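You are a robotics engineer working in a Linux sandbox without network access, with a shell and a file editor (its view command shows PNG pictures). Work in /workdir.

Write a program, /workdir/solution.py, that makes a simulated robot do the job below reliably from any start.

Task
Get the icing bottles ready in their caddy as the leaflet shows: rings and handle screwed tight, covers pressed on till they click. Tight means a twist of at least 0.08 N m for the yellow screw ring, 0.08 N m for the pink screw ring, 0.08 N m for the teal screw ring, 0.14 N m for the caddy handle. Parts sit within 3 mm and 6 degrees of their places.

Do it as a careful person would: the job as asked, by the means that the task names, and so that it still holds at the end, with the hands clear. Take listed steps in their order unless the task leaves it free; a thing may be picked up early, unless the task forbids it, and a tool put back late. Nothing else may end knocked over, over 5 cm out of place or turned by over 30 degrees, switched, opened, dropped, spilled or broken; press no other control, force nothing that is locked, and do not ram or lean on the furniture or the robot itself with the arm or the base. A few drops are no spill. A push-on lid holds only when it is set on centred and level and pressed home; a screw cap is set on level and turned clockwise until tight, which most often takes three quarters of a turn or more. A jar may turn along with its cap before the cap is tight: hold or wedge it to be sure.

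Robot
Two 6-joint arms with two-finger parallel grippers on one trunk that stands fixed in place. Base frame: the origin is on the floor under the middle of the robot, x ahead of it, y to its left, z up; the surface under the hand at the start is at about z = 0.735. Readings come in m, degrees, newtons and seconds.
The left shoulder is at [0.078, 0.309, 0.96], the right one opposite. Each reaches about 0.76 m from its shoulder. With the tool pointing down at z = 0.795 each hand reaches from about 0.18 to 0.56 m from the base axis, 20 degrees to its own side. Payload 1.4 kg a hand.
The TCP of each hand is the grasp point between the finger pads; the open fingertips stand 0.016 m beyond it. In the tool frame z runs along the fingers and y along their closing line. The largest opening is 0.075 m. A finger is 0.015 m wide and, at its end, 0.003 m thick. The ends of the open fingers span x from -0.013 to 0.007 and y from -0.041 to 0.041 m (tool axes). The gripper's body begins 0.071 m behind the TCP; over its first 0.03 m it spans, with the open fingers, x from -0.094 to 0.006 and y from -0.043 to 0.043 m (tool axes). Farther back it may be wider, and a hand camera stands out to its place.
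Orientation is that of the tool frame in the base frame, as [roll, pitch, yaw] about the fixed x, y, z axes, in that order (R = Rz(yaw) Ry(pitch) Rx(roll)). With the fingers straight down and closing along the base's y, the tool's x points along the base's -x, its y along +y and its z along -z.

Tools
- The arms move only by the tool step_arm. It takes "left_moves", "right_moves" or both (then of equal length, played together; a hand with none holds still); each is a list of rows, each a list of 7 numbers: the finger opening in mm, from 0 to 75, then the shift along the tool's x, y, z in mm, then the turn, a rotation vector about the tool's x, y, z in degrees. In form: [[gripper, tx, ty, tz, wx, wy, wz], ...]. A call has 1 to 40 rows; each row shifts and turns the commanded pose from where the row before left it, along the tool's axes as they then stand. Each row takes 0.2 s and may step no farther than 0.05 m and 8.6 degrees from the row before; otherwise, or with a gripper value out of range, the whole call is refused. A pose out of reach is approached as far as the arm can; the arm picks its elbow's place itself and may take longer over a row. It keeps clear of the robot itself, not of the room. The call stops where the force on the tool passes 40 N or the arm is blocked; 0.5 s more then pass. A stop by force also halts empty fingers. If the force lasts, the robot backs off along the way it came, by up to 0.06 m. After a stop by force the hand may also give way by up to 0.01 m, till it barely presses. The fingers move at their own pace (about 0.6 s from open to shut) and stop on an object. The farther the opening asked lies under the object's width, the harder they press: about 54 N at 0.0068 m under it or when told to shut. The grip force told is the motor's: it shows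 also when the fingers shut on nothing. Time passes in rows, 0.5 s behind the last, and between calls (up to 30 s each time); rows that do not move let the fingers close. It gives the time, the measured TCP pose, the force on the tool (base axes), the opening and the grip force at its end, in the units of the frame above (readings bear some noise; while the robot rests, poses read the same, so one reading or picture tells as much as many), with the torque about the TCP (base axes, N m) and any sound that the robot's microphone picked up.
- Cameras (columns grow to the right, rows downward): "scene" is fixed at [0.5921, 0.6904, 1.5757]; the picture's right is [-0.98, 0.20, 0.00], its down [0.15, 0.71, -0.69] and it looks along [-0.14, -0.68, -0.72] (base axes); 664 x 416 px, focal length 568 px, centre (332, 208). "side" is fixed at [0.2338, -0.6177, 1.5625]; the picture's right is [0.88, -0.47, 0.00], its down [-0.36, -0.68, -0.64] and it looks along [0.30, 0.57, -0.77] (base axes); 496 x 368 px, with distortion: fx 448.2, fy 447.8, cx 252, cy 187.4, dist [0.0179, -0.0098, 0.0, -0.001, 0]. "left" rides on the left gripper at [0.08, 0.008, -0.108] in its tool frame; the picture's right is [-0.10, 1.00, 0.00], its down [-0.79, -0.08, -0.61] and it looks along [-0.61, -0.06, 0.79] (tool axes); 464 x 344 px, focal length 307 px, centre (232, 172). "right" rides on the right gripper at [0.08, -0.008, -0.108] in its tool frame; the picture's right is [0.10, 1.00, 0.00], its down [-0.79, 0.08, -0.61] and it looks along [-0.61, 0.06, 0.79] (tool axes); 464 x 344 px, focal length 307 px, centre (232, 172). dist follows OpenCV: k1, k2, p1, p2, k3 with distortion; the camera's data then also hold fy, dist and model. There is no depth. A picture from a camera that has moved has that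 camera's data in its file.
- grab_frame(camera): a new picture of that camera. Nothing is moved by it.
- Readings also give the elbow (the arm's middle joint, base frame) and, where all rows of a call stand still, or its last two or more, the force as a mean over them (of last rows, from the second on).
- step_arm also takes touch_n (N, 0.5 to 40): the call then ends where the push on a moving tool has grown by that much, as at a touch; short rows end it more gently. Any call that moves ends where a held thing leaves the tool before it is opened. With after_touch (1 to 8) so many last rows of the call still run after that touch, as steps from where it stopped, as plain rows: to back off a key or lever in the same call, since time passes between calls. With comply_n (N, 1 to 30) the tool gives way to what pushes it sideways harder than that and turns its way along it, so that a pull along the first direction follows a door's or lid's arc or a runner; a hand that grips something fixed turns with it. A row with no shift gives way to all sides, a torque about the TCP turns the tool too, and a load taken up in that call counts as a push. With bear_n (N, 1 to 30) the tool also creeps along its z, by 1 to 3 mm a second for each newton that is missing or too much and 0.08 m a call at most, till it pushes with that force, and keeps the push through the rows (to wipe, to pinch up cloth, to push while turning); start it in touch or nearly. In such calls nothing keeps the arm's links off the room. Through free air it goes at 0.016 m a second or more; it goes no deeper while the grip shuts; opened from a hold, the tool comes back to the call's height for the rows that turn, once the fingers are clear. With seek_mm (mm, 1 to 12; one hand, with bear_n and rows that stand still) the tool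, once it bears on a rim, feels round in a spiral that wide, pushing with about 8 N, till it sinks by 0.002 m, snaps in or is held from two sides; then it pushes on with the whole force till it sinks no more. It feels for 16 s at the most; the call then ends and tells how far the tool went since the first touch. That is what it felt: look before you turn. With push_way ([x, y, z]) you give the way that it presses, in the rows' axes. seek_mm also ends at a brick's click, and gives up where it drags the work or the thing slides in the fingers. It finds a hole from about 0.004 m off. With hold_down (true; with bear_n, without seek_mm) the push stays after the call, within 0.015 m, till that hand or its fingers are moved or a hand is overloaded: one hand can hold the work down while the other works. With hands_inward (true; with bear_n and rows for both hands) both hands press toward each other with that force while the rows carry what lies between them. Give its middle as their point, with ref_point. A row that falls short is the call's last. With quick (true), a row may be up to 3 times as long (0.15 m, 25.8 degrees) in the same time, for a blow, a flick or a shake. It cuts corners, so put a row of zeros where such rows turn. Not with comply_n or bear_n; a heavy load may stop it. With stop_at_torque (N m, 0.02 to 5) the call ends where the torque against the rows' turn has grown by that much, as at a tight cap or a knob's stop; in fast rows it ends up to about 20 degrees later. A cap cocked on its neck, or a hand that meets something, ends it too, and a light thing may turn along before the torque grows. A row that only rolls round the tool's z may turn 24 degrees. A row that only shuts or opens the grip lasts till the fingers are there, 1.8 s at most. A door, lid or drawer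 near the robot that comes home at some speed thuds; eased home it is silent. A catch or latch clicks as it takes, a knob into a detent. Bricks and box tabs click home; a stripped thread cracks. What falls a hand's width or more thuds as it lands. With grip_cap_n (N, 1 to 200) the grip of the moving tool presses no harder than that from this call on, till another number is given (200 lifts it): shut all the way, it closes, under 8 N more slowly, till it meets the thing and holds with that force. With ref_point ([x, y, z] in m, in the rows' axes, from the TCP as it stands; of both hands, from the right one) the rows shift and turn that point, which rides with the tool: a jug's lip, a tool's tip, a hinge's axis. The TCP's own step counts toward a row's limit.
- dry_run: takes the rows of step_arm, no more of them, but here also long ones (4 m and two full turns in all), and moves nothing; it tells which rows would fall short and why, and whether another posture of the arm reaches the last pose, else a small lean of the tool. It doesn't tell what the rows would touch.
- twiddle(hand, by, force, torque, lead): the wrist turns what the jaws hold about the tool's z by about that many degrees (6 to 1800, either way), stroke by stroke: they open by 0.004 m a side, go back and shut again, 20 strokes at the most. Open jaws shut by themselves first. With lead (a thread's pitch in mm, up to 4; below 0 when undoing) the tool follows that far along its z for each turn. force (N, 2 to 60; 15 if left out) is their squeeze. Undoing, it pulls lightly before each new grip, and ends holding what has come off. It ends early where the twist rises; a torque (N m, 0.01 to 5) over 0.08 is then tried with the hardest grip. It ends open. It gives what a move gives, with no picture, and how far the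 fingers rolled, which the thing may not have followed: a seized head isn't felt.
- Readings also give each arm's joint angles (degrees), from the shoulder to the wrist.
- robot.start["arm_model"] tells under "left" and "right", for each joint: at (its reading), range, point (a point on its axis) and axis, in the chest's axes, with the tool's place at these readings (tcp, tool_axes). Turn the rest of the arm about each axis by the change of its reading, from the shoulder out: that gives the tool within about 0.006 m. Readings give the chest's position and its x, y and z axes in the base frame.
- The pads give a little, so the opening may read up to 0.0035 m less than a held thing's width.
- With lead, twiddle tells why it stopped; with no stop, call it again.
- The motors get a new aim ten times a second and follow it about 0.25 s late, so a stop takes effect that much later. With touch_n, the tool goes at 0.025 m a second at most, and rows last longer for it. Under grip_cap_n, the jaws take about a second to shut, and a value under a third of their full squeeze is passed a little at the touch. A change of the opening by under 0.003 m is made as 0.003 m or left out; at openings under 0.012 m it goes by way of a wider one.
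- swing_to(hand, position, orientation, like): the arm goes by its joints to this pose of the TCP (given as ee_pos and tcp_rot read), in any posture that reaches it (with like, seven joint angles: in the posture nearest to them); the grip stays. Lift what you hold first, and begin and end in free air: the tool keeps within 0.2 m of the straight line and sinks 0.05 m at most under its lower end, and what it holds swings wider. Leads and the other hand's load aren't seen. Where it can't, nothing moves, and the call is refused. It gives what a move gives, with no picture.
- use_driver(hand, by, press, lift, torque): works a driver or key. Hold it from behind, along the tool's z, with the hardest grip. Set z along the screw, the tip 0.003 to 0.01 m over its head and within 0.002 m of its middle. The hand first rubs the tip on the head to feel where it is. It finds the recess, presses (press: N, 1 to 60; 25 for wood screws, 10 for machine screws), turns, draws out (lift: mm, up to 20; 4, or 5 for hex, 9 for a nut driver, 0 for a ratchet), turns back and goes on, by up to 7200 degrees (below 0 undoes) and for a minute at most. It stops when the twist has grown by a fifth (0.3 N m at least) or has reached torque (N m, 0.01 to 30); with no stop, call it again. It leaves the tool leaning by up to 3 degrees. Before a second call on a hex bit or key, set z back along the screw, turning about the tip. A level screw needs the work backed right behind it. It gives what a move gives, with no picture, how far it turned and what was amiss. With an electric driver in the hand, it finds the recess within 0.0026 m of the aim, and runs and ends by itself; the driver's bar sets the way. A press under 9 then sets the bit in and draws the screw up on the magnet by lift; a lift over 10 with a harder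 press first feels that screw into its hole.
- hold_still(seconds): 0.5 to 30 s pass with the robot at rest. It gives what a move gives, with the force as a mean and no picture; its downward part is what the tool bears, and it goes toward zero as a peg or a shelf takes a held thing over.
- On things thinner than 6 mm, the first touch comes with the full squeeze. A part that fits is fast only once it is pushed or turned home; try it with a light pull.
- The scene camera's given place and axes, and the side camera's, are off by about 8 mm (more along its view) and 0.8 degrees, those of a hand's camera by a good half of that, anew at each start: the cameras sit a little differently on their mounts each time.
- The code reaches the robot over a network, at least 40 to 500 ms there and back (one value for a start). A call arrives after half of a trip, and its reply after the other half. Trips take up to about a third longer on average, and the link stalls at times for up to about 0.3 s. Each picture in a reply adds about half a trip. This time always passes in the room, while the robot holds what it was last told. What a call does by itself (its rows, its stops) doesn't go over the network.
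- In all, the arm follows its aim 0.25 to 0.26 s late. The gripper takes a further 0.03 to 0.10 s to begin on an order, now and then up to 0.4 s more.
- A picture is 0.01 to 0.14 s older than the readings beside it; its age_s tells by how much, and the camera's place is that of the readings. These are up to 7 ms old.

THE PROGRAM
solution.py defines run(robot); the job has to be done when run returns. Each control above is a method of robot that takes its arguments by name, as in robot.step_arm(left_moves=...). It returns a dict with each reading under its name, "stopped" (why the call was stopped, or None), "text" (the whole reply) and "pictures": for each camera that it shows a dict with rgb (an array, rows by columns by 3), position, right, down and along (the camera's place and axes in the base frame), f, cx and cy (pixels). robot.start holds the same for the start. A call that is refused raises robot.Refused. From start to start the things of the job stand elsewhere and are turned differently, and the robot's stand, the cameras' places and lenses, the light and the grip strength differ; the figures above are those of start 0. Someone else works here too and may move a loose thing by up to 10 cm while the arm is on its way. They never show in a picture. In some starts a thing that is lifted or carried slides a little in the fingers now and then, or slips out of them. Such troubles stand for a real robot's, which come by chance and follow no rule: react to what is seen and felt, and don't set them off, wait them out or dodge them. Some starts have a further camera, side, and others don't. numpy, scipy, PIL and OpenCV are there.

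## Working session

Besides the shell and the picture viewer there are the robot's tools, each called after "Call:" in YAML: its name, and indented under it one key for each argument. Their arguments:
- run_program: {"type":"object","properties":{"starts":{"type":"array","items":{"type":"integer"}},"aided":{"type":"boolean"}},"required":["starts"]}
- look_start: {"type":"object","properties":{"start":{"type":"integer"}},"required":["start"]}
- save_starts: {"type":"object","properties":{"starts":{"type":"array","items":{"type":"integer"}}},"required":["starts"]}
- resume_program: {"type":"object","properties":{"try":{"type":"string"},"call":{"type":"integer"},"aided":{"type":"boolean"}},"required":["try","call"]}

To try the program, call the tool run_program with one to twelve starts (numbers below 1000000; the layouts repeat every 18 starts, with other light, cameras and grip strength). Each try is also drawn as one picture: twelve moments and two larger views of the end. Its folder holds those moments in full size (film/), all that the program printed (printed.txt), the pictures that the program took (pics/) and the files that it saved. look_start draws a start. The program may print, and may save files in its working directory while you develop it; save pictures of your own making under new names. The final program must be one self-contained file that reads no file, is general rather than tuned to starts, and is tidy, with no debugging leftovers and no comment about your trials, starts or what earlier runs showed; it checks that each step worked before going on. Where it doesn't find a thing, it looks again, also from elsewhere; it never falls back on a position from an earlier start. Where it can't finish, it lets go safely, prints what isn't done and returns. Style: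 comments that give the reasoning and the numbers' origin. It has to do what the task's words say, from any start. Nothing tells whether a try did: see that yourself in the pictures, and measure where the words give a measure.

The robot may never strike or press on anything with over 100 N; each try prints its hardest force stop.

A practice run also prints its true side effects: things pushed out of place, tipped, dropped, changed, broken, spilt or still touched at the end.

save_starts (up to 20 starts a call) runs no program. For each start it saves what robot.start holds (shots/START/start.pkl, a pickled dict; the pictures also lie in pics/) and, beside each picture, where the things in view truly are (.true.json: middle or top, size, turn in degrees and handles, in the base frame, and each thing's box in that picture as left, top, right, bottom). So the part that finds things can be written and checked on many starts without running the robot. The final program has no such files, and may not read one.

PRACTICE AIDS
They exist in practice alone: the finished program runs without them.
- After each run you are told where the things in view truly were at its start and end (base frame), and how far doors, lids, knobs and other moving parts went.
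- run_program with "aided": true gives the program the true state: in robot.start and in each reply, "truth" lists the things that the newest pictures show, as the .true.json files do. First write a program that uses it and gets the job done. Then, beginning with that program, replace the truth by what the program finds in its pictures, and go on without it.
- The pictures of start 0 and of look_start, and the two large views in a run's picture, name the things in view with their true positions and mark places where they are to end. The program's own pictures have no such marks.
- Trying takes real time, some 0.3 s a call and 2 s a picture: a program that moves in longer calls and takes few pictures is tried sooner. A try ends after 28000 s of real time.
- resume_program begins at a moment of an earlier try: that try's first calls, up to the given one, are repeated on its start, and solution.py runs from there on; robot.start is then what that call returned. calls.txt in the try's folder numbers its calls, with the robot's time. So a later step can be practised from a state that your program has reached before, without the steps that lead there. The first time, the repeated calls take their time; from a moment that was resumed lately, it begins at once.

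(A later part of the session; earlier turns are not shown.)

Call:
run_program:
  starts: [576,577,578,579,580,581]
  aided: true

```text
start 576: the program ran to its end; ended at 1447 s after 636 calls; force stops 0; side effects: none; picture: runs/030_start576/film.png
truly, at the start (base frame, m): bottle caddy middle [0.49, 0.035, 0.756], turned -90.0 degrees; yellow icing bottle middle [0.538, 0.288, 0.786], turned -37.0 degrees; piping nozzle middle [0.662, -0.21, 0.752], turned 56.0 degrees; pink icing bottle middle [0.642, 0.082, 0.786], turned 37.0 degrees; piping nozzle middle [0.633, 0.207, 0.752], turned 69.0 degrees; teal icing bottle middle [0.454, 0.198, 0.786], turned 18.0 degrees; piping nozzle middle [0.712, -0.298, 0.752], turned 48.0 degrees; nozzle brush middle [0.391, 0.295, 0.796], turned -90.0 degrees; yellow screw ring middle [0.597, -0.165, 0.743], turned -16.0 degrees; nozzle cover middle [0.351, -0.11, 0.746], turned 19.0 degrees; pink screw ring middle [0.394, -0.316, 0.743], turned -30.0 degrees; nozzle cover middle [0.421, -0.244, 0.746], turned 32.0 degrees; teal screw ring middle [0.433, -0.163, 0.743], turned -159.0 degrees; nozzle cover middle [0.485, -0.287, 0.746], turned 154.0 degrees; caddy handle middle [0.307, 0.151, 0.746], turned -128.0 degrees; white guide ring middle [0.385, -0.42, 0.743], turned -90.0 degrees
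truly, at the end (base frame, m): bottle caddy middle [0.49, 0.035, 0.756], turned -90.0 degrees; yellow icing bottle middle [0.464, 0.08, 0.794], turned -1.0 degrees; piping nozzle middle [0.542, 0.035, 0.854], turned 89.0 degrees; pink icing bottle middle [0.542, 0.035, 0.794], turned 88.0 degrees; piping nozzle middle [0.633, 0.207, 0.752], turned 69.0 degrees; teal icing bottle middle [0.464, -0.01, 0.794], turned -91.0 degrees; piping nozzle middle [0.712, -0.298, 0.752], turned 48.0 degrees; nozzle brush middle [0.391, 0.295, 0.796], turned -90.0 degrees; yellow screw ring middle [0.597, -0.165, 0.743], turned -16.0 degrees; nozzle cover middle [0.542, 0.035, 0.858], turned 149.0 degrees; pink screw ring middle [0.542, 0.035, 0.834], turned -164.0 degrees; nozzle cover middle [0.421, -0.244, 0.746], turned 32.0 degrees; teal screw ring middle [0.433, -0.163, 0.743], turned -159.0 degrees; nozzle cover middle [0.485, -0.287, 0.746], turned 154.0 degrees; caddy handle middle [0.307, 0.151, 0.746], turned -128.0 degrees; white guide ring middle [0.385, -0.42, 0.743], turned -90.0 degrees
Done: every part is in its place, screwed tight or clicked on.

start 577: the program ran to its end; ended at 2422 s after 1036 calls; force stops 0; side effects: none; picture: runs/030_start577/film.png
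truly, at the start (base frame, m): bottle caddy middle [0.44, 0.035, 0.756], turned -90.0 degrees; yellow icing bottle middle [0.593, 0.101, 0.786], turned -18.0 degrees; piping nozzle middle [0.471, -0.196, 0.752], turned -153.0 degrees; pink icing bottle middle [0.424, -0.13, 0.786], turned -127.0 degrees; piping nozzle middle [0.239, -0.212, 0.752], turned -127.0 degrees; teal icing bottle middle [0.574, -0.069, 0.786], turned -88.0 degrees; piping nozzle middle [0.304, -0.107, 0.752], turned -91.0 degrees; nozzle brush middle [0.341, 0.295, 0.796], turned -90.0 degrees; yellow screw ring middle [0.296, 0.056, 0.743], turned 115.0 degrees; nozzle cover middle [0.471, -0.245, 0.746], turned -129.0 degrees; pink screw ring middle [0.35, -0.202, 0.743], turned -102.0 degrees; nozzle cover middle [0.263, -0.062, 0.746], turned 38.0 degrees; teal screw ring middle [0.395, -0.275, 0.743], turned -119.0 degrees; nozzle cover middle [0.54, -0.231, 0.746], turned 147.0 degrees; caddy handle middle [0.412, 0.2, 0.747], turned -8.0 degrees; white guide ring middle [0.335, -0.42, 0.743], turned -90.0 degrees
truly, at the end (base frame, m): bottle caddy middle [0.44, 0.035, 0.756], turned -90.0 degrees; yellow icing bottle middle [0.415, 0.08, 0.794], turned 0.0 degrees; piping nozzle middle [0.415, 0.08, 0.854], turned 23.0 degrees; pink icing bottle middle [0.492, 0.035, 0.794], turned 180.0 degrees; piping nozzle middle [0.239, -0.212, 0.752], turned -127.0 degrees; teal icing bottle middle [0.342, -0.165, 0.757], turned 77.0 degrees; piping nozzle middle [0.304, -0.107, 0.752], turned -91.0 degrees; nozzle brush middle [0.341, 0.295, 0.796], turned -90.0 degrees; yellow screw ring middle [0.415, 0.08, 0.834], turned -49.0 degrees; nozzle cover middle [0.455, -0.266, 0.746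], turned -113.0 degrees; pink screw ring middle [0.294, -0.316, 0.743], turned -106.0 degrees; nozzle cover middle [0.263, -0.062, 0.746], turned 38.0 degrees; teal screw ring middle [0.395, -0.275, 0.743], turned -119.0 degrees; nozzle cover middle [0.415, 0.08, 0.858], turned -14.0 degrees; caddy handle middle [0.412, 0.2, 0.747], turned -8.0 degrees; white guide ring middle [0.335, -0.42, 0.743], turned -90.0 degrees
Done: every part is in its place, screwed tight or clicked on.

start 578: the program ran to its end; ended at 1353 s after 633 calls; force stops 0; side effects: none; picture: runs/030_start578/film.png
truly, at the start (base frame, m): bottle caddy middle [0.54, 0.035, 0.756], turned -90.0 degrees; yellow icing bottle middle [0.469, 0.181, 0.786], turned -53.0 degrees; piping nozzle middle [0.339, 0.022, 0.752], turned 3.0 degrees; pink icing bottle middle [0.357, 0.185, 0.786], turned -158.0 degrees; piping nozzle middle [0.381, -0.01, 0.752], turned -84.0 degrees; teal icing bottle middle [0.62, 0.192, 0.786], turned 104.0 degrees; piping nozzle middle [0.389, 0.05, 0.752], turned 57.0 degrees; nozzle brush middle [0.441, 0.295, 0.796], turned -90.0 degrees; yellow screw ring middle [0.608, -0.296, 0.743], turned 62.0 degrees; nozzle cover middle [0.343, -0.121, 0.746], turned 36.0 degrees; pink screw ring middle [0.379, -0.242, 0.743], turned 173.0 degrees; nozzle cover middle [0.49, -0.232, 0.746], turned -112.0 degrees; teal screw ring middle [0.732, -0.207, 0.743], turned 177.0 degrees; nozzle cover middle [0.725, 0.048, 0.746], turned -112.0 degrees; caddy handle middle [0.625, 0.324, 0.746], turned 41.0 degrees; white guide ring middle [0.435, -0.42, 0.743], turned -90.0 degrees
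truly, at the end (base frame, m): bottle caddy middle [0.54, 0.035, 0.756], turned -90.0 degrees; yellow icing bottle middle [0.515, 0.08, 0.794], turned 0.0 degrees; piping nozzle middle [0.514, -0.01, 0.854], turned 30.0 degrees; pink icing bottle middle [0.592, 0.035, 0.794], turned -90.0 degrees; piping nozzle middle [0.381, -0.01, 0.752], turned -84.0 degrees; teal icing bottle middle [0.514, -0.01, 0.794], turned 88.0 degrees; piping nozzle middle [0.35, -0.325, 0.743], turned -93.0 degrees; nozzle brush middle [0.441, 0.295, 0.796], turned -90.0 degrees; yellow screw ring middle [0.608, -0.296, 0.743], turned 62.0 degrees; nozzle cover middle [0.343, -0.121, 0.746], turned 36.0 degrees; pink screw ring middle [0.379, -0.242, 0.743], turned 173.0 degrees; nozzle cover middle [0.514, -0.01, 0.858], turned -173.0 degrees; teal screw ring middle [0.514, -0.01, 0.834], turned 41.0 degrees; nozzle cover middle [0.725, 0.048, 0.746], turned -112.0 degrees; caddy handle middle [0.625, 0.324, 0.746], turned 41.0 degrees; white guide ring middle [0.435, -0.42, 0.743], turned -90.0 degrees
Done: every part is in its place, screwed tight or clicked on.

start 579: the program ran to its end; ended at 1427 s after 684 calls; force stops 0; side effects: none; picture: runs/030_start579/film.png
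truly, at the start (base frame, m): bottle caddy middle [0.427, 0.005, 0.756], turned -85.0 degrees; yellow icing bottle middle [0.338, 0.194, 0.786], turned -12.0 degrees; piping nozzle middle [0.494, 0.18, 0.752], turned 108.0 degrees; pink icing bottle middle [0.271, 0.083, 0.786], turned 63.0 degrees; piping nozzle middle [0.519, -0.311, 0.752], turned 51.0 degrees; teal icing bottle middle [0.419, 0.198, 0.786], turned 119.0 degrees; piping nozzle middle [0.564, 0.107, 0.752], turned -172.0 degrees; nozzle brush middle [0.341, 0.295, 0.796], turned -90.0 degrees; yellow screw ring middle [0.496, -0.147, 0.743], turned 180.0 degrees; nozzle cover middle [0.608, -0.079, 0.746], turned -95.0 degrees; pink screw ring middle [0.307, -0.264, 0.743], turned -118.0 degrees; nozzle cover middle [0.413, -0.181, 0.746], turned 24.0 degrees; teal screw ring middle [0.283, -0.072, 0.743], turned -73.0 degrees; nozzle cover middle [0.361, -0.177, 0.746], turned -4.0 degrees; caddy handle middle [0.604, 0.203, 0.747], turned 119.0 degrees; black spacer middle [0.45, -0.4, 0.743], turned -90.0 degrees
truly, at the end (base frame, m): bottle caddy middle [0.427, 0.005, 0.756], turned -85.0 degrees; yellow icing bottle middle [0.398, 0.048, 0.794], turned 5.0 degrees; pink icing bottle middle [0.479, 0.01, 0.794], turned -176.0 degrees; piping nozzle middle [0.465, -0.061, 0.782], turned -108.0 degrees; teal icing bottle middle [0.406, -0.042, 0.794], turned 5.0 degrees; piping nozzle middle [0.564, 0.107, 0.752], turned -172.0 degrees; nozzle brush middle [0.341, 0.295, 0.796], turned -90.0 degrees; yellow screw ring middle [0.496, -0.147, 0.743], turned 180.0 degrees; nozzle cover middle [0.479, 0.01, 0.858], turned 37.0 degrees; pink screw ring middle [0.479, 0.01, 0.834], turned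 103.0 degrees; nozzle cover middle [0.413, -0.181, 0.746], turned 24.0 degrees; teal screw ring middle [0.283, -0.072, 0.743], turned -73.0 degrees; nozzle cover middle [0.361, -0.177, 0.746], turned -4.0 degrees; caddy handle middle [0.604, 0.203, 0.747], turned 119.0 degrees; white guide ring middle [0.335, -0.42, 0.743], turned -90.0 degrees; purple wave ring middle [0.4, -0.485, 0.743], turned -90.0 degrees
Done: every part is in its place, screwed tight or clicked on.

start 580: the program ran to its end; ended at 820 s after 437 calls; force stops 0; side effects: none; picture: runs/030_start580/film.png
truly, at the start (base frame, m): bottle caddy middle [0.595, -0.001, 0.756], turned -92.0 degrees; yellow icing bottle middle [0.401, 0.09, 0.786], turned -66.0 degrees; piping nozzle middle [0.603, -0.281, 0.752], turned -31.0 degrees; pink icing bottle middle [0.445, -0.101, 0.786], turned -140.0 degrees; piping nozzle middle [0.425, -0.328, 0.752], turned 168.0 degrees; teal icing bottle middle [0.749, -0.152, 0.786], turned -137.0 degrees; piping nozzle middle [0.412, -0.016, 0.752], turned -32.0 degrees; nozzle brush middle [0.491, 0.245, 0.796], turned -90.0 degrees; yellow screw ring middle [0.629, -0.214, 0.743], turned -88.0 degrees; nozzle cover middle [0.524, -0.364, 0.746], turned 9.0 degrees; pink screw ring middle [0.491, -0.243, 0.743], turned -85.0 degrees; nozzle cover middle [0.668, -0.13, 0.746], turned 179.0 degrees; teal screw ring middle [0.458, -0.385, 0.743], turned -147.0 degrees; nozzle cover middle [0.579, -0.351, 0.746], turned -4.0 degrees; caddy handle middle [0.597, 0.164, 0.747], turned 15.0 degrees; white guide ring middle [0.485, -0.47, 0.743], turned -90.0 degrees
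truly, at the end (base frame, m): bottle caddy middle [0.595, -0.001, 0.756], turned -92.0 degrees; yellow icing bottle middle [0.571, 0.044, 0.794], turned -2.0 degrees; piping nozzle middle [0.57, 0.044, 0.854], turned 27.0 degrees; pink icing bottle middle [0.647, -0.003, 0.794], turned -92.0 degrees; piping nozzle middle [0.647, -0.003, 0.854], turned 137.0 degrees; teal icing bottle middle [0.567, -0.045, 0.794], turned -92.0 degrees; piping nozzle middle [0.412, -0.016, 0.752], turned -32.0 degrees; nozzle brush middle [0.526, 0.001, 0.799], turned -122.0 degrees; yellow screw ring middle [0.629, -0.214, 0.743], turned -88.0 degrees; nozzle cover middle [0.524, -0.364, 0.746], turned 9.0 degrees; pink screw ring middle [0.491, -0.243, 0.743], turned -85.0 degrees; nozzle cover middle [0.668, -0.13, 0.746], turned 179.0 degrees; teal screw ring middle [0.458, -0.385, 0.743], turned -147.0 degrees; nozzle cover middle [0.579, -0.351, 0.746], turned -4.0 degrees; caddy handle middle [0.597, 0.164, 0.747], turned 15.0 degrees; white guide ring middle [0.485, -0.47, 0.743], turned -90.0 degrees
Done: every part is in its place, screwed tight or clicked on.

start 581: the program ran to its end; ended at 947 s after 431 calls; force stops 0; side effects: none; picture: runs/030_start581/film.png
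truly, at the start (base frame, m): bottle caddy middle [0.522, 0.12, 0.756], turned -84.0 degrees; yellow icing bottle middle [0.654, 0.314, 0.786], turned -9.0 degrees; piping nozzle middle [0.636, -0.086, 0.752], turned 26.0 degrees; pink icing bottle middle [0.336, 0.26, 0.786], turned 33.0 degrees; piping nozzle middle [0.311, 0.13, 0.752], turned 30.0 degrees; teal icing bottle middle [0.514, 0.27, 0.786], turned -67.0 degrees; piping nozzle middle [0.564, -0.203, 0.752], turned -117.0 degrees; nozzle brush middle [0.391, 0.345, 0.796], turned -90.0 degrees; yellow screw ring middle [0.662, -0.144, 0.743], turned -33.0 degrees; nozzle cover middle [0.339, -0.036, 0.746], turned -154.0 degrees; pink screw ring middle [0.317, -0.166, 0.743], turned 16.0 degrees; nozzle cover middle [0.475, -0.219, 0.746], turned -30.0 degrees; teal screw ring middle [0.514, -0.146, 0.743], turned -83.0 degrees; nozzle cover middle [0.491, -0.064, 0.746], turned 122.0 degrees; caddy handle middle [0.661, 0.128, 0.747], turned -92.0 degrees; white guide ring middle [0.385, -0.37, 0.743], turned -90.0 degrees
truly, at the end (base frame, m): bottle caddy middle [0.522, 0.12, 0.756], turned -84.0 degrees; yellow icing bottle middle [0.492, 0.162, 0.794], turned 5.0 degrees; piping nozzle middle [0.501, 0.073, 0.854], turned 34.0 degrees; pink icing bottle middle [0.574, 0.126, 0.794], turned -174.0 degrees; piping nozzle middle [0.574, 0.126, 0.854], turned -155.0 degrees; teal icing bottle middle [0.501, 0.073, 0.794], turned 6.0 degrees; piping nozzle middle [0.564, -0.203, 0.752], turned -117.0 degrees; nozzle brush middle [0.455, 0.113, 0.799], turned 135.0 degrees; yellow screw ring middle [0.662, -0.144, 0.743], turned -33.0 degrees; nozzle cover middle [0.339, -0.036, 0.746], turned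 -154.0 degrees; pink screw ring middle [0.317, -0.166, 0.743], turned 16.0 degrees; nozzle cover middle [0.475, -0.219, 0.746], turned -30.0 degrees; teal screw ring middle [0.514, -0.146, 0.743], turned -83.0 degrees; nozzle cover middle [0.491, -0.064, 0.746], turned 122.0 degrees; caddy handle middle [0.661, 0.128, 0.747], turned -92.0 degrees; white guide ring middle [0.385, -0.37, 0.743], turned -90.0 degrees
Done: every part is in its place, screwed tight or clicked on.
```

```bash
cd /workdir; for s in 576 577 578 579 580 581; do echo "#### $s"; grep -E "TROUBLE|DROPPED|DISPL|FOOLED|Error|== step|EXP|  find|  final|NO ENTRY|aside" runs/030_start$s/say.txt | cut -c1-260; done
```

```text
#### 576
== step 0 pink bottle t 218 call 119
  DROPPED pink bottle [ 4.1 -2.0 27.6] y90 t0 foot 8
TROUBLE the pink bottle is not where it was [None, None] [ 4.1 -2.0 27.6] y90 t0 foot 8
  final [ 0.1 -0.1  0.2  0.2  0.2 -0.7] 0.47 [-0.6  0.4 -0.4] y90 t0 foot 8
  final [ 0.2 -0.1  0.2  0.2  0.2 -0.7] 0.49 [-0.2  0.4 -0.4] y90 t0 foot 8
== step 1 yellow bottle t 336 call 164
  FOOLED
  final [ 0.5 -0.3  0.8  0.3 -0.2 -0.3] 0.48 [-1.2 -0.4 -0.4] y0 t0 foot 8
== step 2 teal bottle t 437 call 219
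  DROPPED teal bottle [-3.2 -5.0 19.9] y-89 t0 foot 8
TROUBLE the teal bottle is not where it was [None, None] [-2.0 -5.9 19.4] y-91 t0 foot 8
  final [ 0.9 -0.4  0.3 -0.2  0.1 -0.9] 0.39 [-0.2  0.1 -0.4] y-90 t0 foot 8
  final [ 0.9 -0.5  0.3 -0.2  0.1 -1.2] 0.40 [-0.1  0.4 -0.4] y-90 t0 foot 8
== step 3 nozzle t 541 call 268
  final [-0.1  0.1  0.4 -0.3  0.8 -0.0] 0.41 [-1.1 -0.3 -0.4] y85 t0 foot 102
== step 4 pink ring t 662 call 322
  DISPLACED [518.2 -14.0 822.1] [ 4.2  5.0 40.1] y105 t0 foot 30
  final [-0.4 -0.1  0.4  0.1  0.1  0.0] 0.18 [28.1 54.0 71.4] y105 t0 foot 30
  final [-1.4 -0.2  0.9 -0.5  1.8 -0.0] 0.16 [28.1 53.5 71.6] y105 t0 foot 30
TROUBLE the nozzle is not where it was [None, None] [-0.7 -0.0  0.5] y-30 t0 foot 152
  final [-1.1  0.7 -0.6 -1.9 -2.2  0.1] 0.16 [27.6 52.5 71.3] y105 t0 foot 30
  final [-2.9 -0.7 -0.1  0.7 -0.8  0.0] 0.10 [28.1 53.0 71.3] y105 t0 foot 30
  find nozzle [('0.24', 1, array([ 720.6, -301.1,  743.2])), ('0.22', 1, array([ 741.0, -322.7,  743.2])), ('0.15', 1, array([ 431.8, -161.4,  743.2]))] [25.8 50.7 71.1] y105 t0 foot 30
  aside pink ring [ 271.0 -417.4 1013.5] [300.0 -30.0 735.0]
  final [ 0.5 -0.0  0.9  0.9 -1.0 -0.1] 0.52 [-0.1  1.4 -0.7] y91 t0 foot 102
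  final [-0.1  0.2  0.0 -0.3 -0.1  0.0] 0.32 [-1.2  0.6 -0.2] y-164 t0 foot 91
== step 5 cover t 1328 call 583
  DROPPED cover [-0.5 -1.3 33.2] y149 t0 foot 109
TROUBLE the cover is not where it was [None, None] [-0.7 -1.4 32.9] y149 t0 foot 109
  final [-0.2  0.5  0.2  0.1 -1.5  0.0] 0.43 [-1.3  0.9 -1.6] y149 t0 foot 109
  final [ 0.2  1.0  0.4  1.6 -0.7  0.0] 0.43 [-0.7  0.2  0.8] y149 t0 foot 108
#### 577
== step 0 pink bottle t 222 call 116
  DROPPED pink bottle [ 0.3 -0.1 29.3] y-180 t0 foot 8
TROUBLE the pink bottle is not where it was [None, None] [ 0.3 -0.1 29.3] y-180 t0 foot 8
  final [-0.0  1.1  0.1  0.1  0.2  0.5] 0.40 [-0.5 -1.4 -0.3] y-180 t0 foot 8
  final [-0.1  1.1  0.1  0.1  0.2  0.5] 0.39 [-0.3 -1.6 -0.3] y-180 t0 foot 8
== step 1 yellow bottle t 342 call 162
  FOOLED
  final [ 0.1  0.1  0.7  0.0 -0.3 -0.2] 0.39 [-0.9  0.4 -0.4] y-1 t0 foot 8
== step 2 teal bottle t 495 call 234
  DROPPED teal bottle [ 4.3 -0.5 21.9] y-90 t0 foot 8
TROUBLE the teal bottle is not where it was [None, None] [ 4.3 -1.5 22.2] y-90 t0 foot 8
  final [-0.7  0.0 -0.1 -0.2  1.3  0.7] 0.39 [-1.1 -0.2 -0.4] y-90 t0 foot 8
  final [-0.7  0.3  0.1 -0.2  1.3  0.8] 0.40 [-1.0 -0.4 -0.5] y-90 t0 foot 8
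== step 3 nozzle t 576 call 275
TROUBLE the nozzle is not where it was [None, None] [-0.6 -2.8 -0.2] y-153 t1 foot 0
  find nozzle [('0.40', 1, array([ 468.9, -271.0,  743.2])), ('0.30', 1, array([ 304.4, -102.2,  743.2])), ('0.21', 1, array([ 445.8, -393.9,  743.2]))] [-0.6 -2.8 -0.2] y-153 t0 foot 0
  aside cover [ 471.8 -246.5  745.3] [ 291.3 -307.3  747.1]
TROUBLE the cover is not where it was [None, None] [ -3.1 -77.0  -8.8] y-153 t0 foot 0
  find cover [('0.19', 0, array([ 320.8, -225.0,  745.2])), ('0.19', 0, array([ 701.8, -101.3,  745.2])), ('0.18', 0, array([ 236.4, -220.0,  745.2]))] [ 3.1 21.1 -0.7] y-115 t97 foot -2
  find cover [('0.23', 0, array([697.9, -96.1, 745.1])), ('0.21', 0, array([ 472.7, -191.9,  745.2])), ('0.20', 0, array([ 326.4, -222.1,  745.2]))] [ 3.1 21.1 -0.7] y-115 t97 foot -2
  find cover [('0.22', 1, array([ 321.9, -229.3,  750.6])), ('0.22', 0, array([698.3, -96.0, 745.1])), ('0.22', 0, array([ 662.6, -406.8,  745.2]))] [ 3.1 21.1 -0.7] y-115 t97 foot -2
TROUBLE the cover is not where it was [None, None] [ -3.1 -77.0  -8.8] y-153 t0 foot 0
  find cover [('0.25', 0, array([ 699.3, -100.1,  745.1])), ('0.20', 0, array([ 237.1, -218.6,  745.2])), ('0.17', 0, array([ 321.5, -224.3,  745.2]))] [ 3.1 21.1 -0.7] y-115 t97 foot -2
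  find cover [('0.36', 1, array([ 539.1, -238.1,  750.5])), ('0.28', 1, array([ 471.3, -194.8,  750.5])), ('0.22', 1, array([ 325.1, -225.5,  750.5]))] [ 3.1 21.1 -0.7] y-115 t97 foot -2
TROUBLE the nozzle is not where it was [None, None] [ -1.0 -75.7  -8.6] y-153 t0 foot 0
  find nozzle [('0.57', 0, array([ 471.5, -196.0,  751.8])), ('0.36', 1, array([ 231.4, -205.6,  743.2])), ('0.29', 0, array([ 304.6, -112.4,  751.9]))] [ -1.0 -75.7  -8.6] y-153 t0 foot 0
  DROPPED nozzle [-6.6  0.5 17.0] y-103 t0 foot 102
TROUBLE the nozzle is not where it was [None, None] [-6.6  0.5 17.0] y-103 t0 foot 102
  final [ 0.3 -0.2  2.0 -0.4 -0.7 -0.0] 0.39 [-1.5 -1.0 -0.4] y-103 t0 foot 102
  final [ 0.1 -0.2  1.0 -1.1 -0.0 -0.0] 0.42 [-1.4 -1.1 -0.3] y-103 t0 foot 102
== step 4 yellow ring t 952 call 435
  DISPLACED [437.8 165.0 772.8] [ 0.8 -0.0 20.8] y-75 t0 foot 0
  final [-2.7  0.1 -1.0 -1.3 -0.4 -0.0] 0.20 [-23.1 -86.3 101.4] y-75 t0 foot 0
  final [-0.3 -0.2 -1.3 -0.9 -1.9 -0.0] 0.18 [-23.0 -86.3 101.8] y-75 t0 foot 0
TROUBLE the nozzle is not where it was [None, None] [-0.3 -1.0 -0.1] y-56 t1 foot 153
  final [-1.3  0.8 -1.2  0.7 -0.4  0.0] 0.22 [-23.3 -85.4 101.6] y-75 t0 foot 0
  final [-1.9  0.5  0.9 -1.3  0.5 -0.0] 0.17 [-23.3 -85.6 101.8] y-75 t0 foot 0
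  find nozzle [('0.42', 0, array([436.0, 166.4, 751.8])), ('0.22', 1, array([435.2, 187.4, 743.2])), ('0.19', 1, array([458.3, 190.0, 743.2]))] [-25.1 -86.3 102.7] y-75 t0 foot 0
  aside yellow ring [ 272.6  414.4 1012.3] [270.0  30.0 735.0]
  final [ 0.1  0.3  1.1 -1.5  0.5  0.0] 0.42 [-0.3 -1.0 -0.5] y24 t0 foot 102
  DROPPED yellow ring [ 0.9 -1.1 44.2] y-158 t0 foot 100
TROUBLE the yellow ring is not where it was [None, None] [ 1.1 -1.2 44.5] y-158 t0 foot 100
  final [ 0.0 -0.1  0.7 -1.3 -0.1  0.0] 0.41 [-1.1  0.2  0.0] y-158 t0 foot 100
  final [ 0.2 -0.0  0.8 -1.8  0.9 -0.0] 0.32 [-0.4 -1.0 -0.0] y-52 t0 foot 91
== step 5 cover t 1608 call 684
  NO ENTRY
  NO ENTRY
  NO ENTRY
  NO ENTRY
TROUBLE the cover did not go in [None, None] [-5.0 -4.6  6.9] y138 t97 foot 135
  NO ENTRY
TROUBLE the cover did not go in [None, None] [-2.1 -3.0  8.1] y158 t97 foot 135
  NO ENTRY
TROUBLE the cover did not go in [None, None] [-6.0 -4.1  7.0] y119 t96 foot 136
  NO ENTRY
TROUBLE the cover did not go in [None, None] [-7.2 -2.7  6.6] y97 t97 foot 136
  NO ENTRY
  NO ENTRY
  NO ENTRY
TROUBLE the cover did not go in [None, None] [ -1.0 -19.6  -1.4] y178 t99 foot 146
TROUBLE the cover is not where it was [None, None] [ -1.6 -12.7   4.5] y178 t97 foot -2
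  find cover [('0.64', 0, array([270.3,  46.9, 745.2])), ('0.00', 0, array([547.0,  28.9, 745.2])), ('0.00', 0, array([571.0,  26.2, 745.2]))] [ -1.6 -12.7   4.5] y178 t97 foot -2
TROUBLE the cover is not where it was ['stopped in row 6 (left hand): the held thing left the tool; the commanded pose is now the measured one', None] [-2.1 38.8 48.9] y173 t97 foot -2
  find cover [('0.61', 0, array([272.4,   6.6, 745.3])), ('0.39', 0, array([ 460.2, -273.2,  745.2])), ('0.11', 0, array([ 339.6, -219.8,  745.2]))] [13.2 38.6 -0.8] y173 t97 foot -2
  final [-0.5 -0.2  0.7 -0.5  3.3 -0.0] 0.39 [-0.5  0.1 -0.1] y-14 t0 foot 108
#### 578
== step 0 pink bottle t 229 call 130
  final [-1.3  0.5  0.6  0.0 -0.5 -1.2] 0.22 [-0.9 -0.6 -0.6] y-90 t0 foot 8
== step 1 yellow bottle t 353 call 175
  FOOLED
  final [-0.3 -0.8  0.8 -0.1 -0.1 -0.1] 0.48 [-0.3 -0.2 -0.8] y0 t0 foot 8
== step 2 teal bottle t 447 call 228
  DROPPED teal bottle [ 3.9  1.4 19.6] y90 t0 foot 8
TROUBLE the teal bottle is not where it was [None, None] [ 3.9  1.4 19.6] y90 t0 foot 8
  final [-1.0  0.5 -0.4  0.4  0.8  0.8] 0.42 [ 0.2 -0.2 -0.7] y90 t0 foot 8
  final [-0.9  0.5 -0.3  0.4  0.8  0.7] 0.42 [ 0.2 -0.2 -0.7] y90 t0 foot 8
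== step 3 nozzle t 528 call 273
  final [ 0.6  0.7  0.8  1.4 -0.6 -0.0] 0.41 [-0.9 -0.6 -0.5] y37 t0 foot 102
== step 4 teal ring t 623 call 320
  DISPLACED [497.9 -38.8 919.9] [116.9 -28.8 167.9] y-84 t0 foot 0
  final [ 0.9 -1.0 -0.3  2.1  2.1 -0.1] 0.15 [133.2  -0.2 101.3] y-84 t0 foot 0
  final [ 1.2 -0.6 -1.1  0.1  0.8 -0.0] 0.13 [133.2  -0.6 101.5] y-84 t0 foot 0
TROUBLE the nozzle is not where it was [None, None] [-1.2 -1.4 -0.8] y-134 t2 foot 153
  final [ 0.6 -1.2  0.1  0.0  2.9 -0.0] 0.13 [133.6  -1.0 101.4] y-84 t0 foot 0
  final [ 0.5 -1.6  0.1  2.0  2.1 -0.0] 0.15 [133.5  -1.0 101.5] y-84 t0 foot 0
  find nozzle [('0.45', 0, array([338.1,  23.1, 751.8])), ('0.16', 1, array([379.5,  -1.1, 743.2])), ('0.14', 1, array([461.0, -29.9, 743.2]))] [133.9  -3.4 101.5] y-84 t0 foot 0
  aside teal ring [ 268.2 -422.2 1012.9] [360.0 150.0 735.0]
  final [ 0.2  0.3  0.6 -0.3 -0.4 -0.0] 0.40 [-0.6 -0.3 -0.7] y33 t0 foot 102
  final [ 0.1  0.1  0.1 -0.0 -0.6 -0.0] 0.34 [-0.3  1.0 -0.3] y41 t0 foot 91
== step 5 cover t 1230 call 576
  DROPPED cover [-1.5 -1.9 32.2] y-172 t0 foot 109
TROUBLE the cover is not where it was [None, None] [-1.6 -1.9 32.0] y-172 t0 foot 109
  final [0.4 0.1 1.1 0.7 1.2 0.0] 0.39 [-0.1  0.4 -1.6] y-172 t0 foot 109
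  final [-0.2  1.1  0.0  1.8  1.4 -0.0] 0.49 [-0.5  0.3  1.0] y-173 t0 foot 108
#### 579
== step 0 pink bottle t 184 call 111
TROUBLE the pink bottle is not where it was ['stopped in row 6 (left hand): the held thing left the tool; the commanded pose is now the measured one', None] [ 1.9  5.2 56.1] y58 t0 foot 0
  find pink bottle [('0.43', 0, array([274.6,  73.8, 785.8])), ('0.13', 1, array([287.6,  99.8, 757.0]))] [1.9 5.2 0.0] y58 t0 foot 0
  final [-0.6 -0.1 -0.0 -0.5 -0.3  0.5] 0.37 [-2.1  0.2 -0.1] y-175 t0 foot 8
== step 1 teal bottle t 355 call 184
  FOOLED
  final [ 1.4  0.5  0.5  0.1 -0.3  0.3] 0.39 [-2.2  1.1 -0.2] y5 t0 foot 8
== step 2 yellow bottle t 475 call 251
  DROPPED yellow bottle [ 2.7  3.3 20.2] y5 t0 foot 8
TROUBLE the yellow bottle is not where it was [None, None] [ 4.6  1.4 22.9] y6 t0 foot 8
  final [ 0.6  0.4  0.7  0.0  0.3 -0.0] 0.41 [-1.1  0.3 -0.3] y6 t0 foot 8
  final [0.6 0.5 0.7 0.2 0.3 0.0] 0.43 [-1.1  0.5 -0.4] y6 t0 foot 8
== step 3 nozzle t 541 call 294
  final [-0.3 -0.1  0.6  0.5  0.1 -0.0] 0.39 [ 0.4  0.8 -0.1] y-114 t0 foot 102
== step 4 pink ring t 656 call 348
  DISPLACED [456.4 -64.0 820.4] [-8.6 -3.0 38.4] y-108 t0 foot 30
  final [ 0.5  0.5  0.3 -0.1 -0.3  0.0] 0.18 [13.3 71.7 71.2] y-108 t0 foot 30
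  final [ 0.7  1.0  0.8  0.2 -1.3  0.0] 0.16 [12.9 71.6 71.5] y-108 t0 foot 30
TROUBLE the nozzle is not where it was [None, None] [-0.7  0.8  0.7] y-157 t0 foot 152
  final [ 2.0  0.3  0.4 -3.4 -2.0  0.0] 0.21 [13.1 72.2 71.6] y-108 t0 foot 30
  final [ 0.2  0.1  0.9 -1.2  0.4 -0.0] 0.15 [13.2 72.3 71.6] y-108 t0 foot 30
  find nozzle [('0.54', 0, array([492.6, 179.8, 751.8])), ('0.26', 1, array([284.0, -74.5, 743.2])), ('0.20', 1, array([489.2, -69.8, 743.2]))] [12.9 71.8 72.6] y-108 t0 foot 30
  aside pink ring [ 269.0 -412.0 1012.6] [ 360.0 -360.0  735.0]
  final [-0.4 -0.3  0.9  0.4 -0.4 -0.0] 0.42 [-1.1 -0.2 -0.5] y43 t0 foot 102
  DROPPED pink ring [-2.7  0.3 40.8] y-3 t0 foot 100
TROUBLE the pink ring is not where it was [None, None] [-2.7  0.3 40.8] y-3 t0 foot 100
  final [-0.2  0.4  0.6  0.3  0.0  0.0] 0.32 [-1.3  0.5 -0.2] y-3 t0 foot 100
  final [ 0.1 -0.1 -0.3 -0.1 -1.4  0.0] 0.26 [-1.1  0.0 -0.4] y103 t0 foot 91
== step 5 cover t 1258 call 610
  DROPPED cover [-3.6  0.6 33.5] y37 t0 foot 109
TROUBLE the cover is not where it was [None, None] [-3.6  0.6 33.5] y37 t0 foot 109
  final [ 0.4  0.6  0.9 -0.7 -1.4  0.0] 0.44 [-2.7  1.2 -1.5] y37 t0 foot 109
  final [-0.4 -0.4 -0.9  0.0  1.5  0.0] 0.42 [-1.3  1.0  0.7] y37 t0 foot 108
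#### 580
== step 0 pink bottle t 196 call 127
  final [-0.3 -0.1  0.2 -0.2 -0.3 -1.4] 0.37 [-1.0  0.5 -0.7] y-91 t0 foot 8
== step 1 yellow bottle t 318 call 177
  final [-0.4 -0.6  0.7 -0.3 -0.2  0.4] 0.41 [-0.5  0.1 -0.8] y-2 t0 foot 8
== step 2 teal bottle t 410 call 232
  final [ 0.1 -1.0  0.2 -0.4 -0.1 -1.7] 0.29 [-0.1 -0.7 -0.9] y-92 t0 foot 8
== step 3 nozzle t 543 call 298
  final [ 0.8  0.9  0.7  0.0 -0.3 -0.0] 0.41 [-2.8 -1.0 -1.0] y137 t0 foot 102
== step 4 nozzle t 635 call 345
  final [-0.3  0.5  0.2  0.3  1.2 -0.0] 0.35 [-0.4 -0.2 -0.4] y27 t0 foot 102
== step 5 brush t 716 call 388
  final [-0.5 -1.2  3.6 -0.4  0.0 -0.0] 0.39 [ 0.0 -0.8 -1.6] y-122 t0 foot 8
#### 581
== step 0 pink bottle t 218 call 123
  final [-0.2 -0.7  0.1  0.5  0.0  0.2] 0.41 [ 0.3 -1.0 -0.7] y-174 t0 foot 8
== step 1 teal bottle t 391 call 183
  final [-0.3 -1.0  0.3  0.1 -0.2  0.5] 0.42 [-1.0  1.1 -0.9] y6 t0 foot 8
== step 2 yellow bottle t 479 call 227
  final [ 0.0  1.2  0.6  0.4 -0.0 -0.0] 0.40 [-0.4  1.2 -0.9] y5 t0 foot 8
== step 3 nozzle t 570 call 271
TROUBLE the right arm was stopped on its way: the other arm was too near [None, None] [ 0.6  1.0 -1.2] y75 t10 foot 123
  final [0.5 0.0 0.9 0.7 0.2 0.0] 0.44 [ 0.3  0.2 -1.0] y-155 t0 foot 102
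== step 4 nozzle t 720 call 333
  final [-0.2  0.1  1.3 -0.1  0.0 -0.0] 0.34 [-0.5  0.3 -0.9] y34 t0 foot 102
== step 5 brush t 821 call 379
  final [ 0.6  0.7  3.5  0.1 -0.2  0.0] 0.35 [-0.8  0.9 -1.7] y135 t0 foot 8
```

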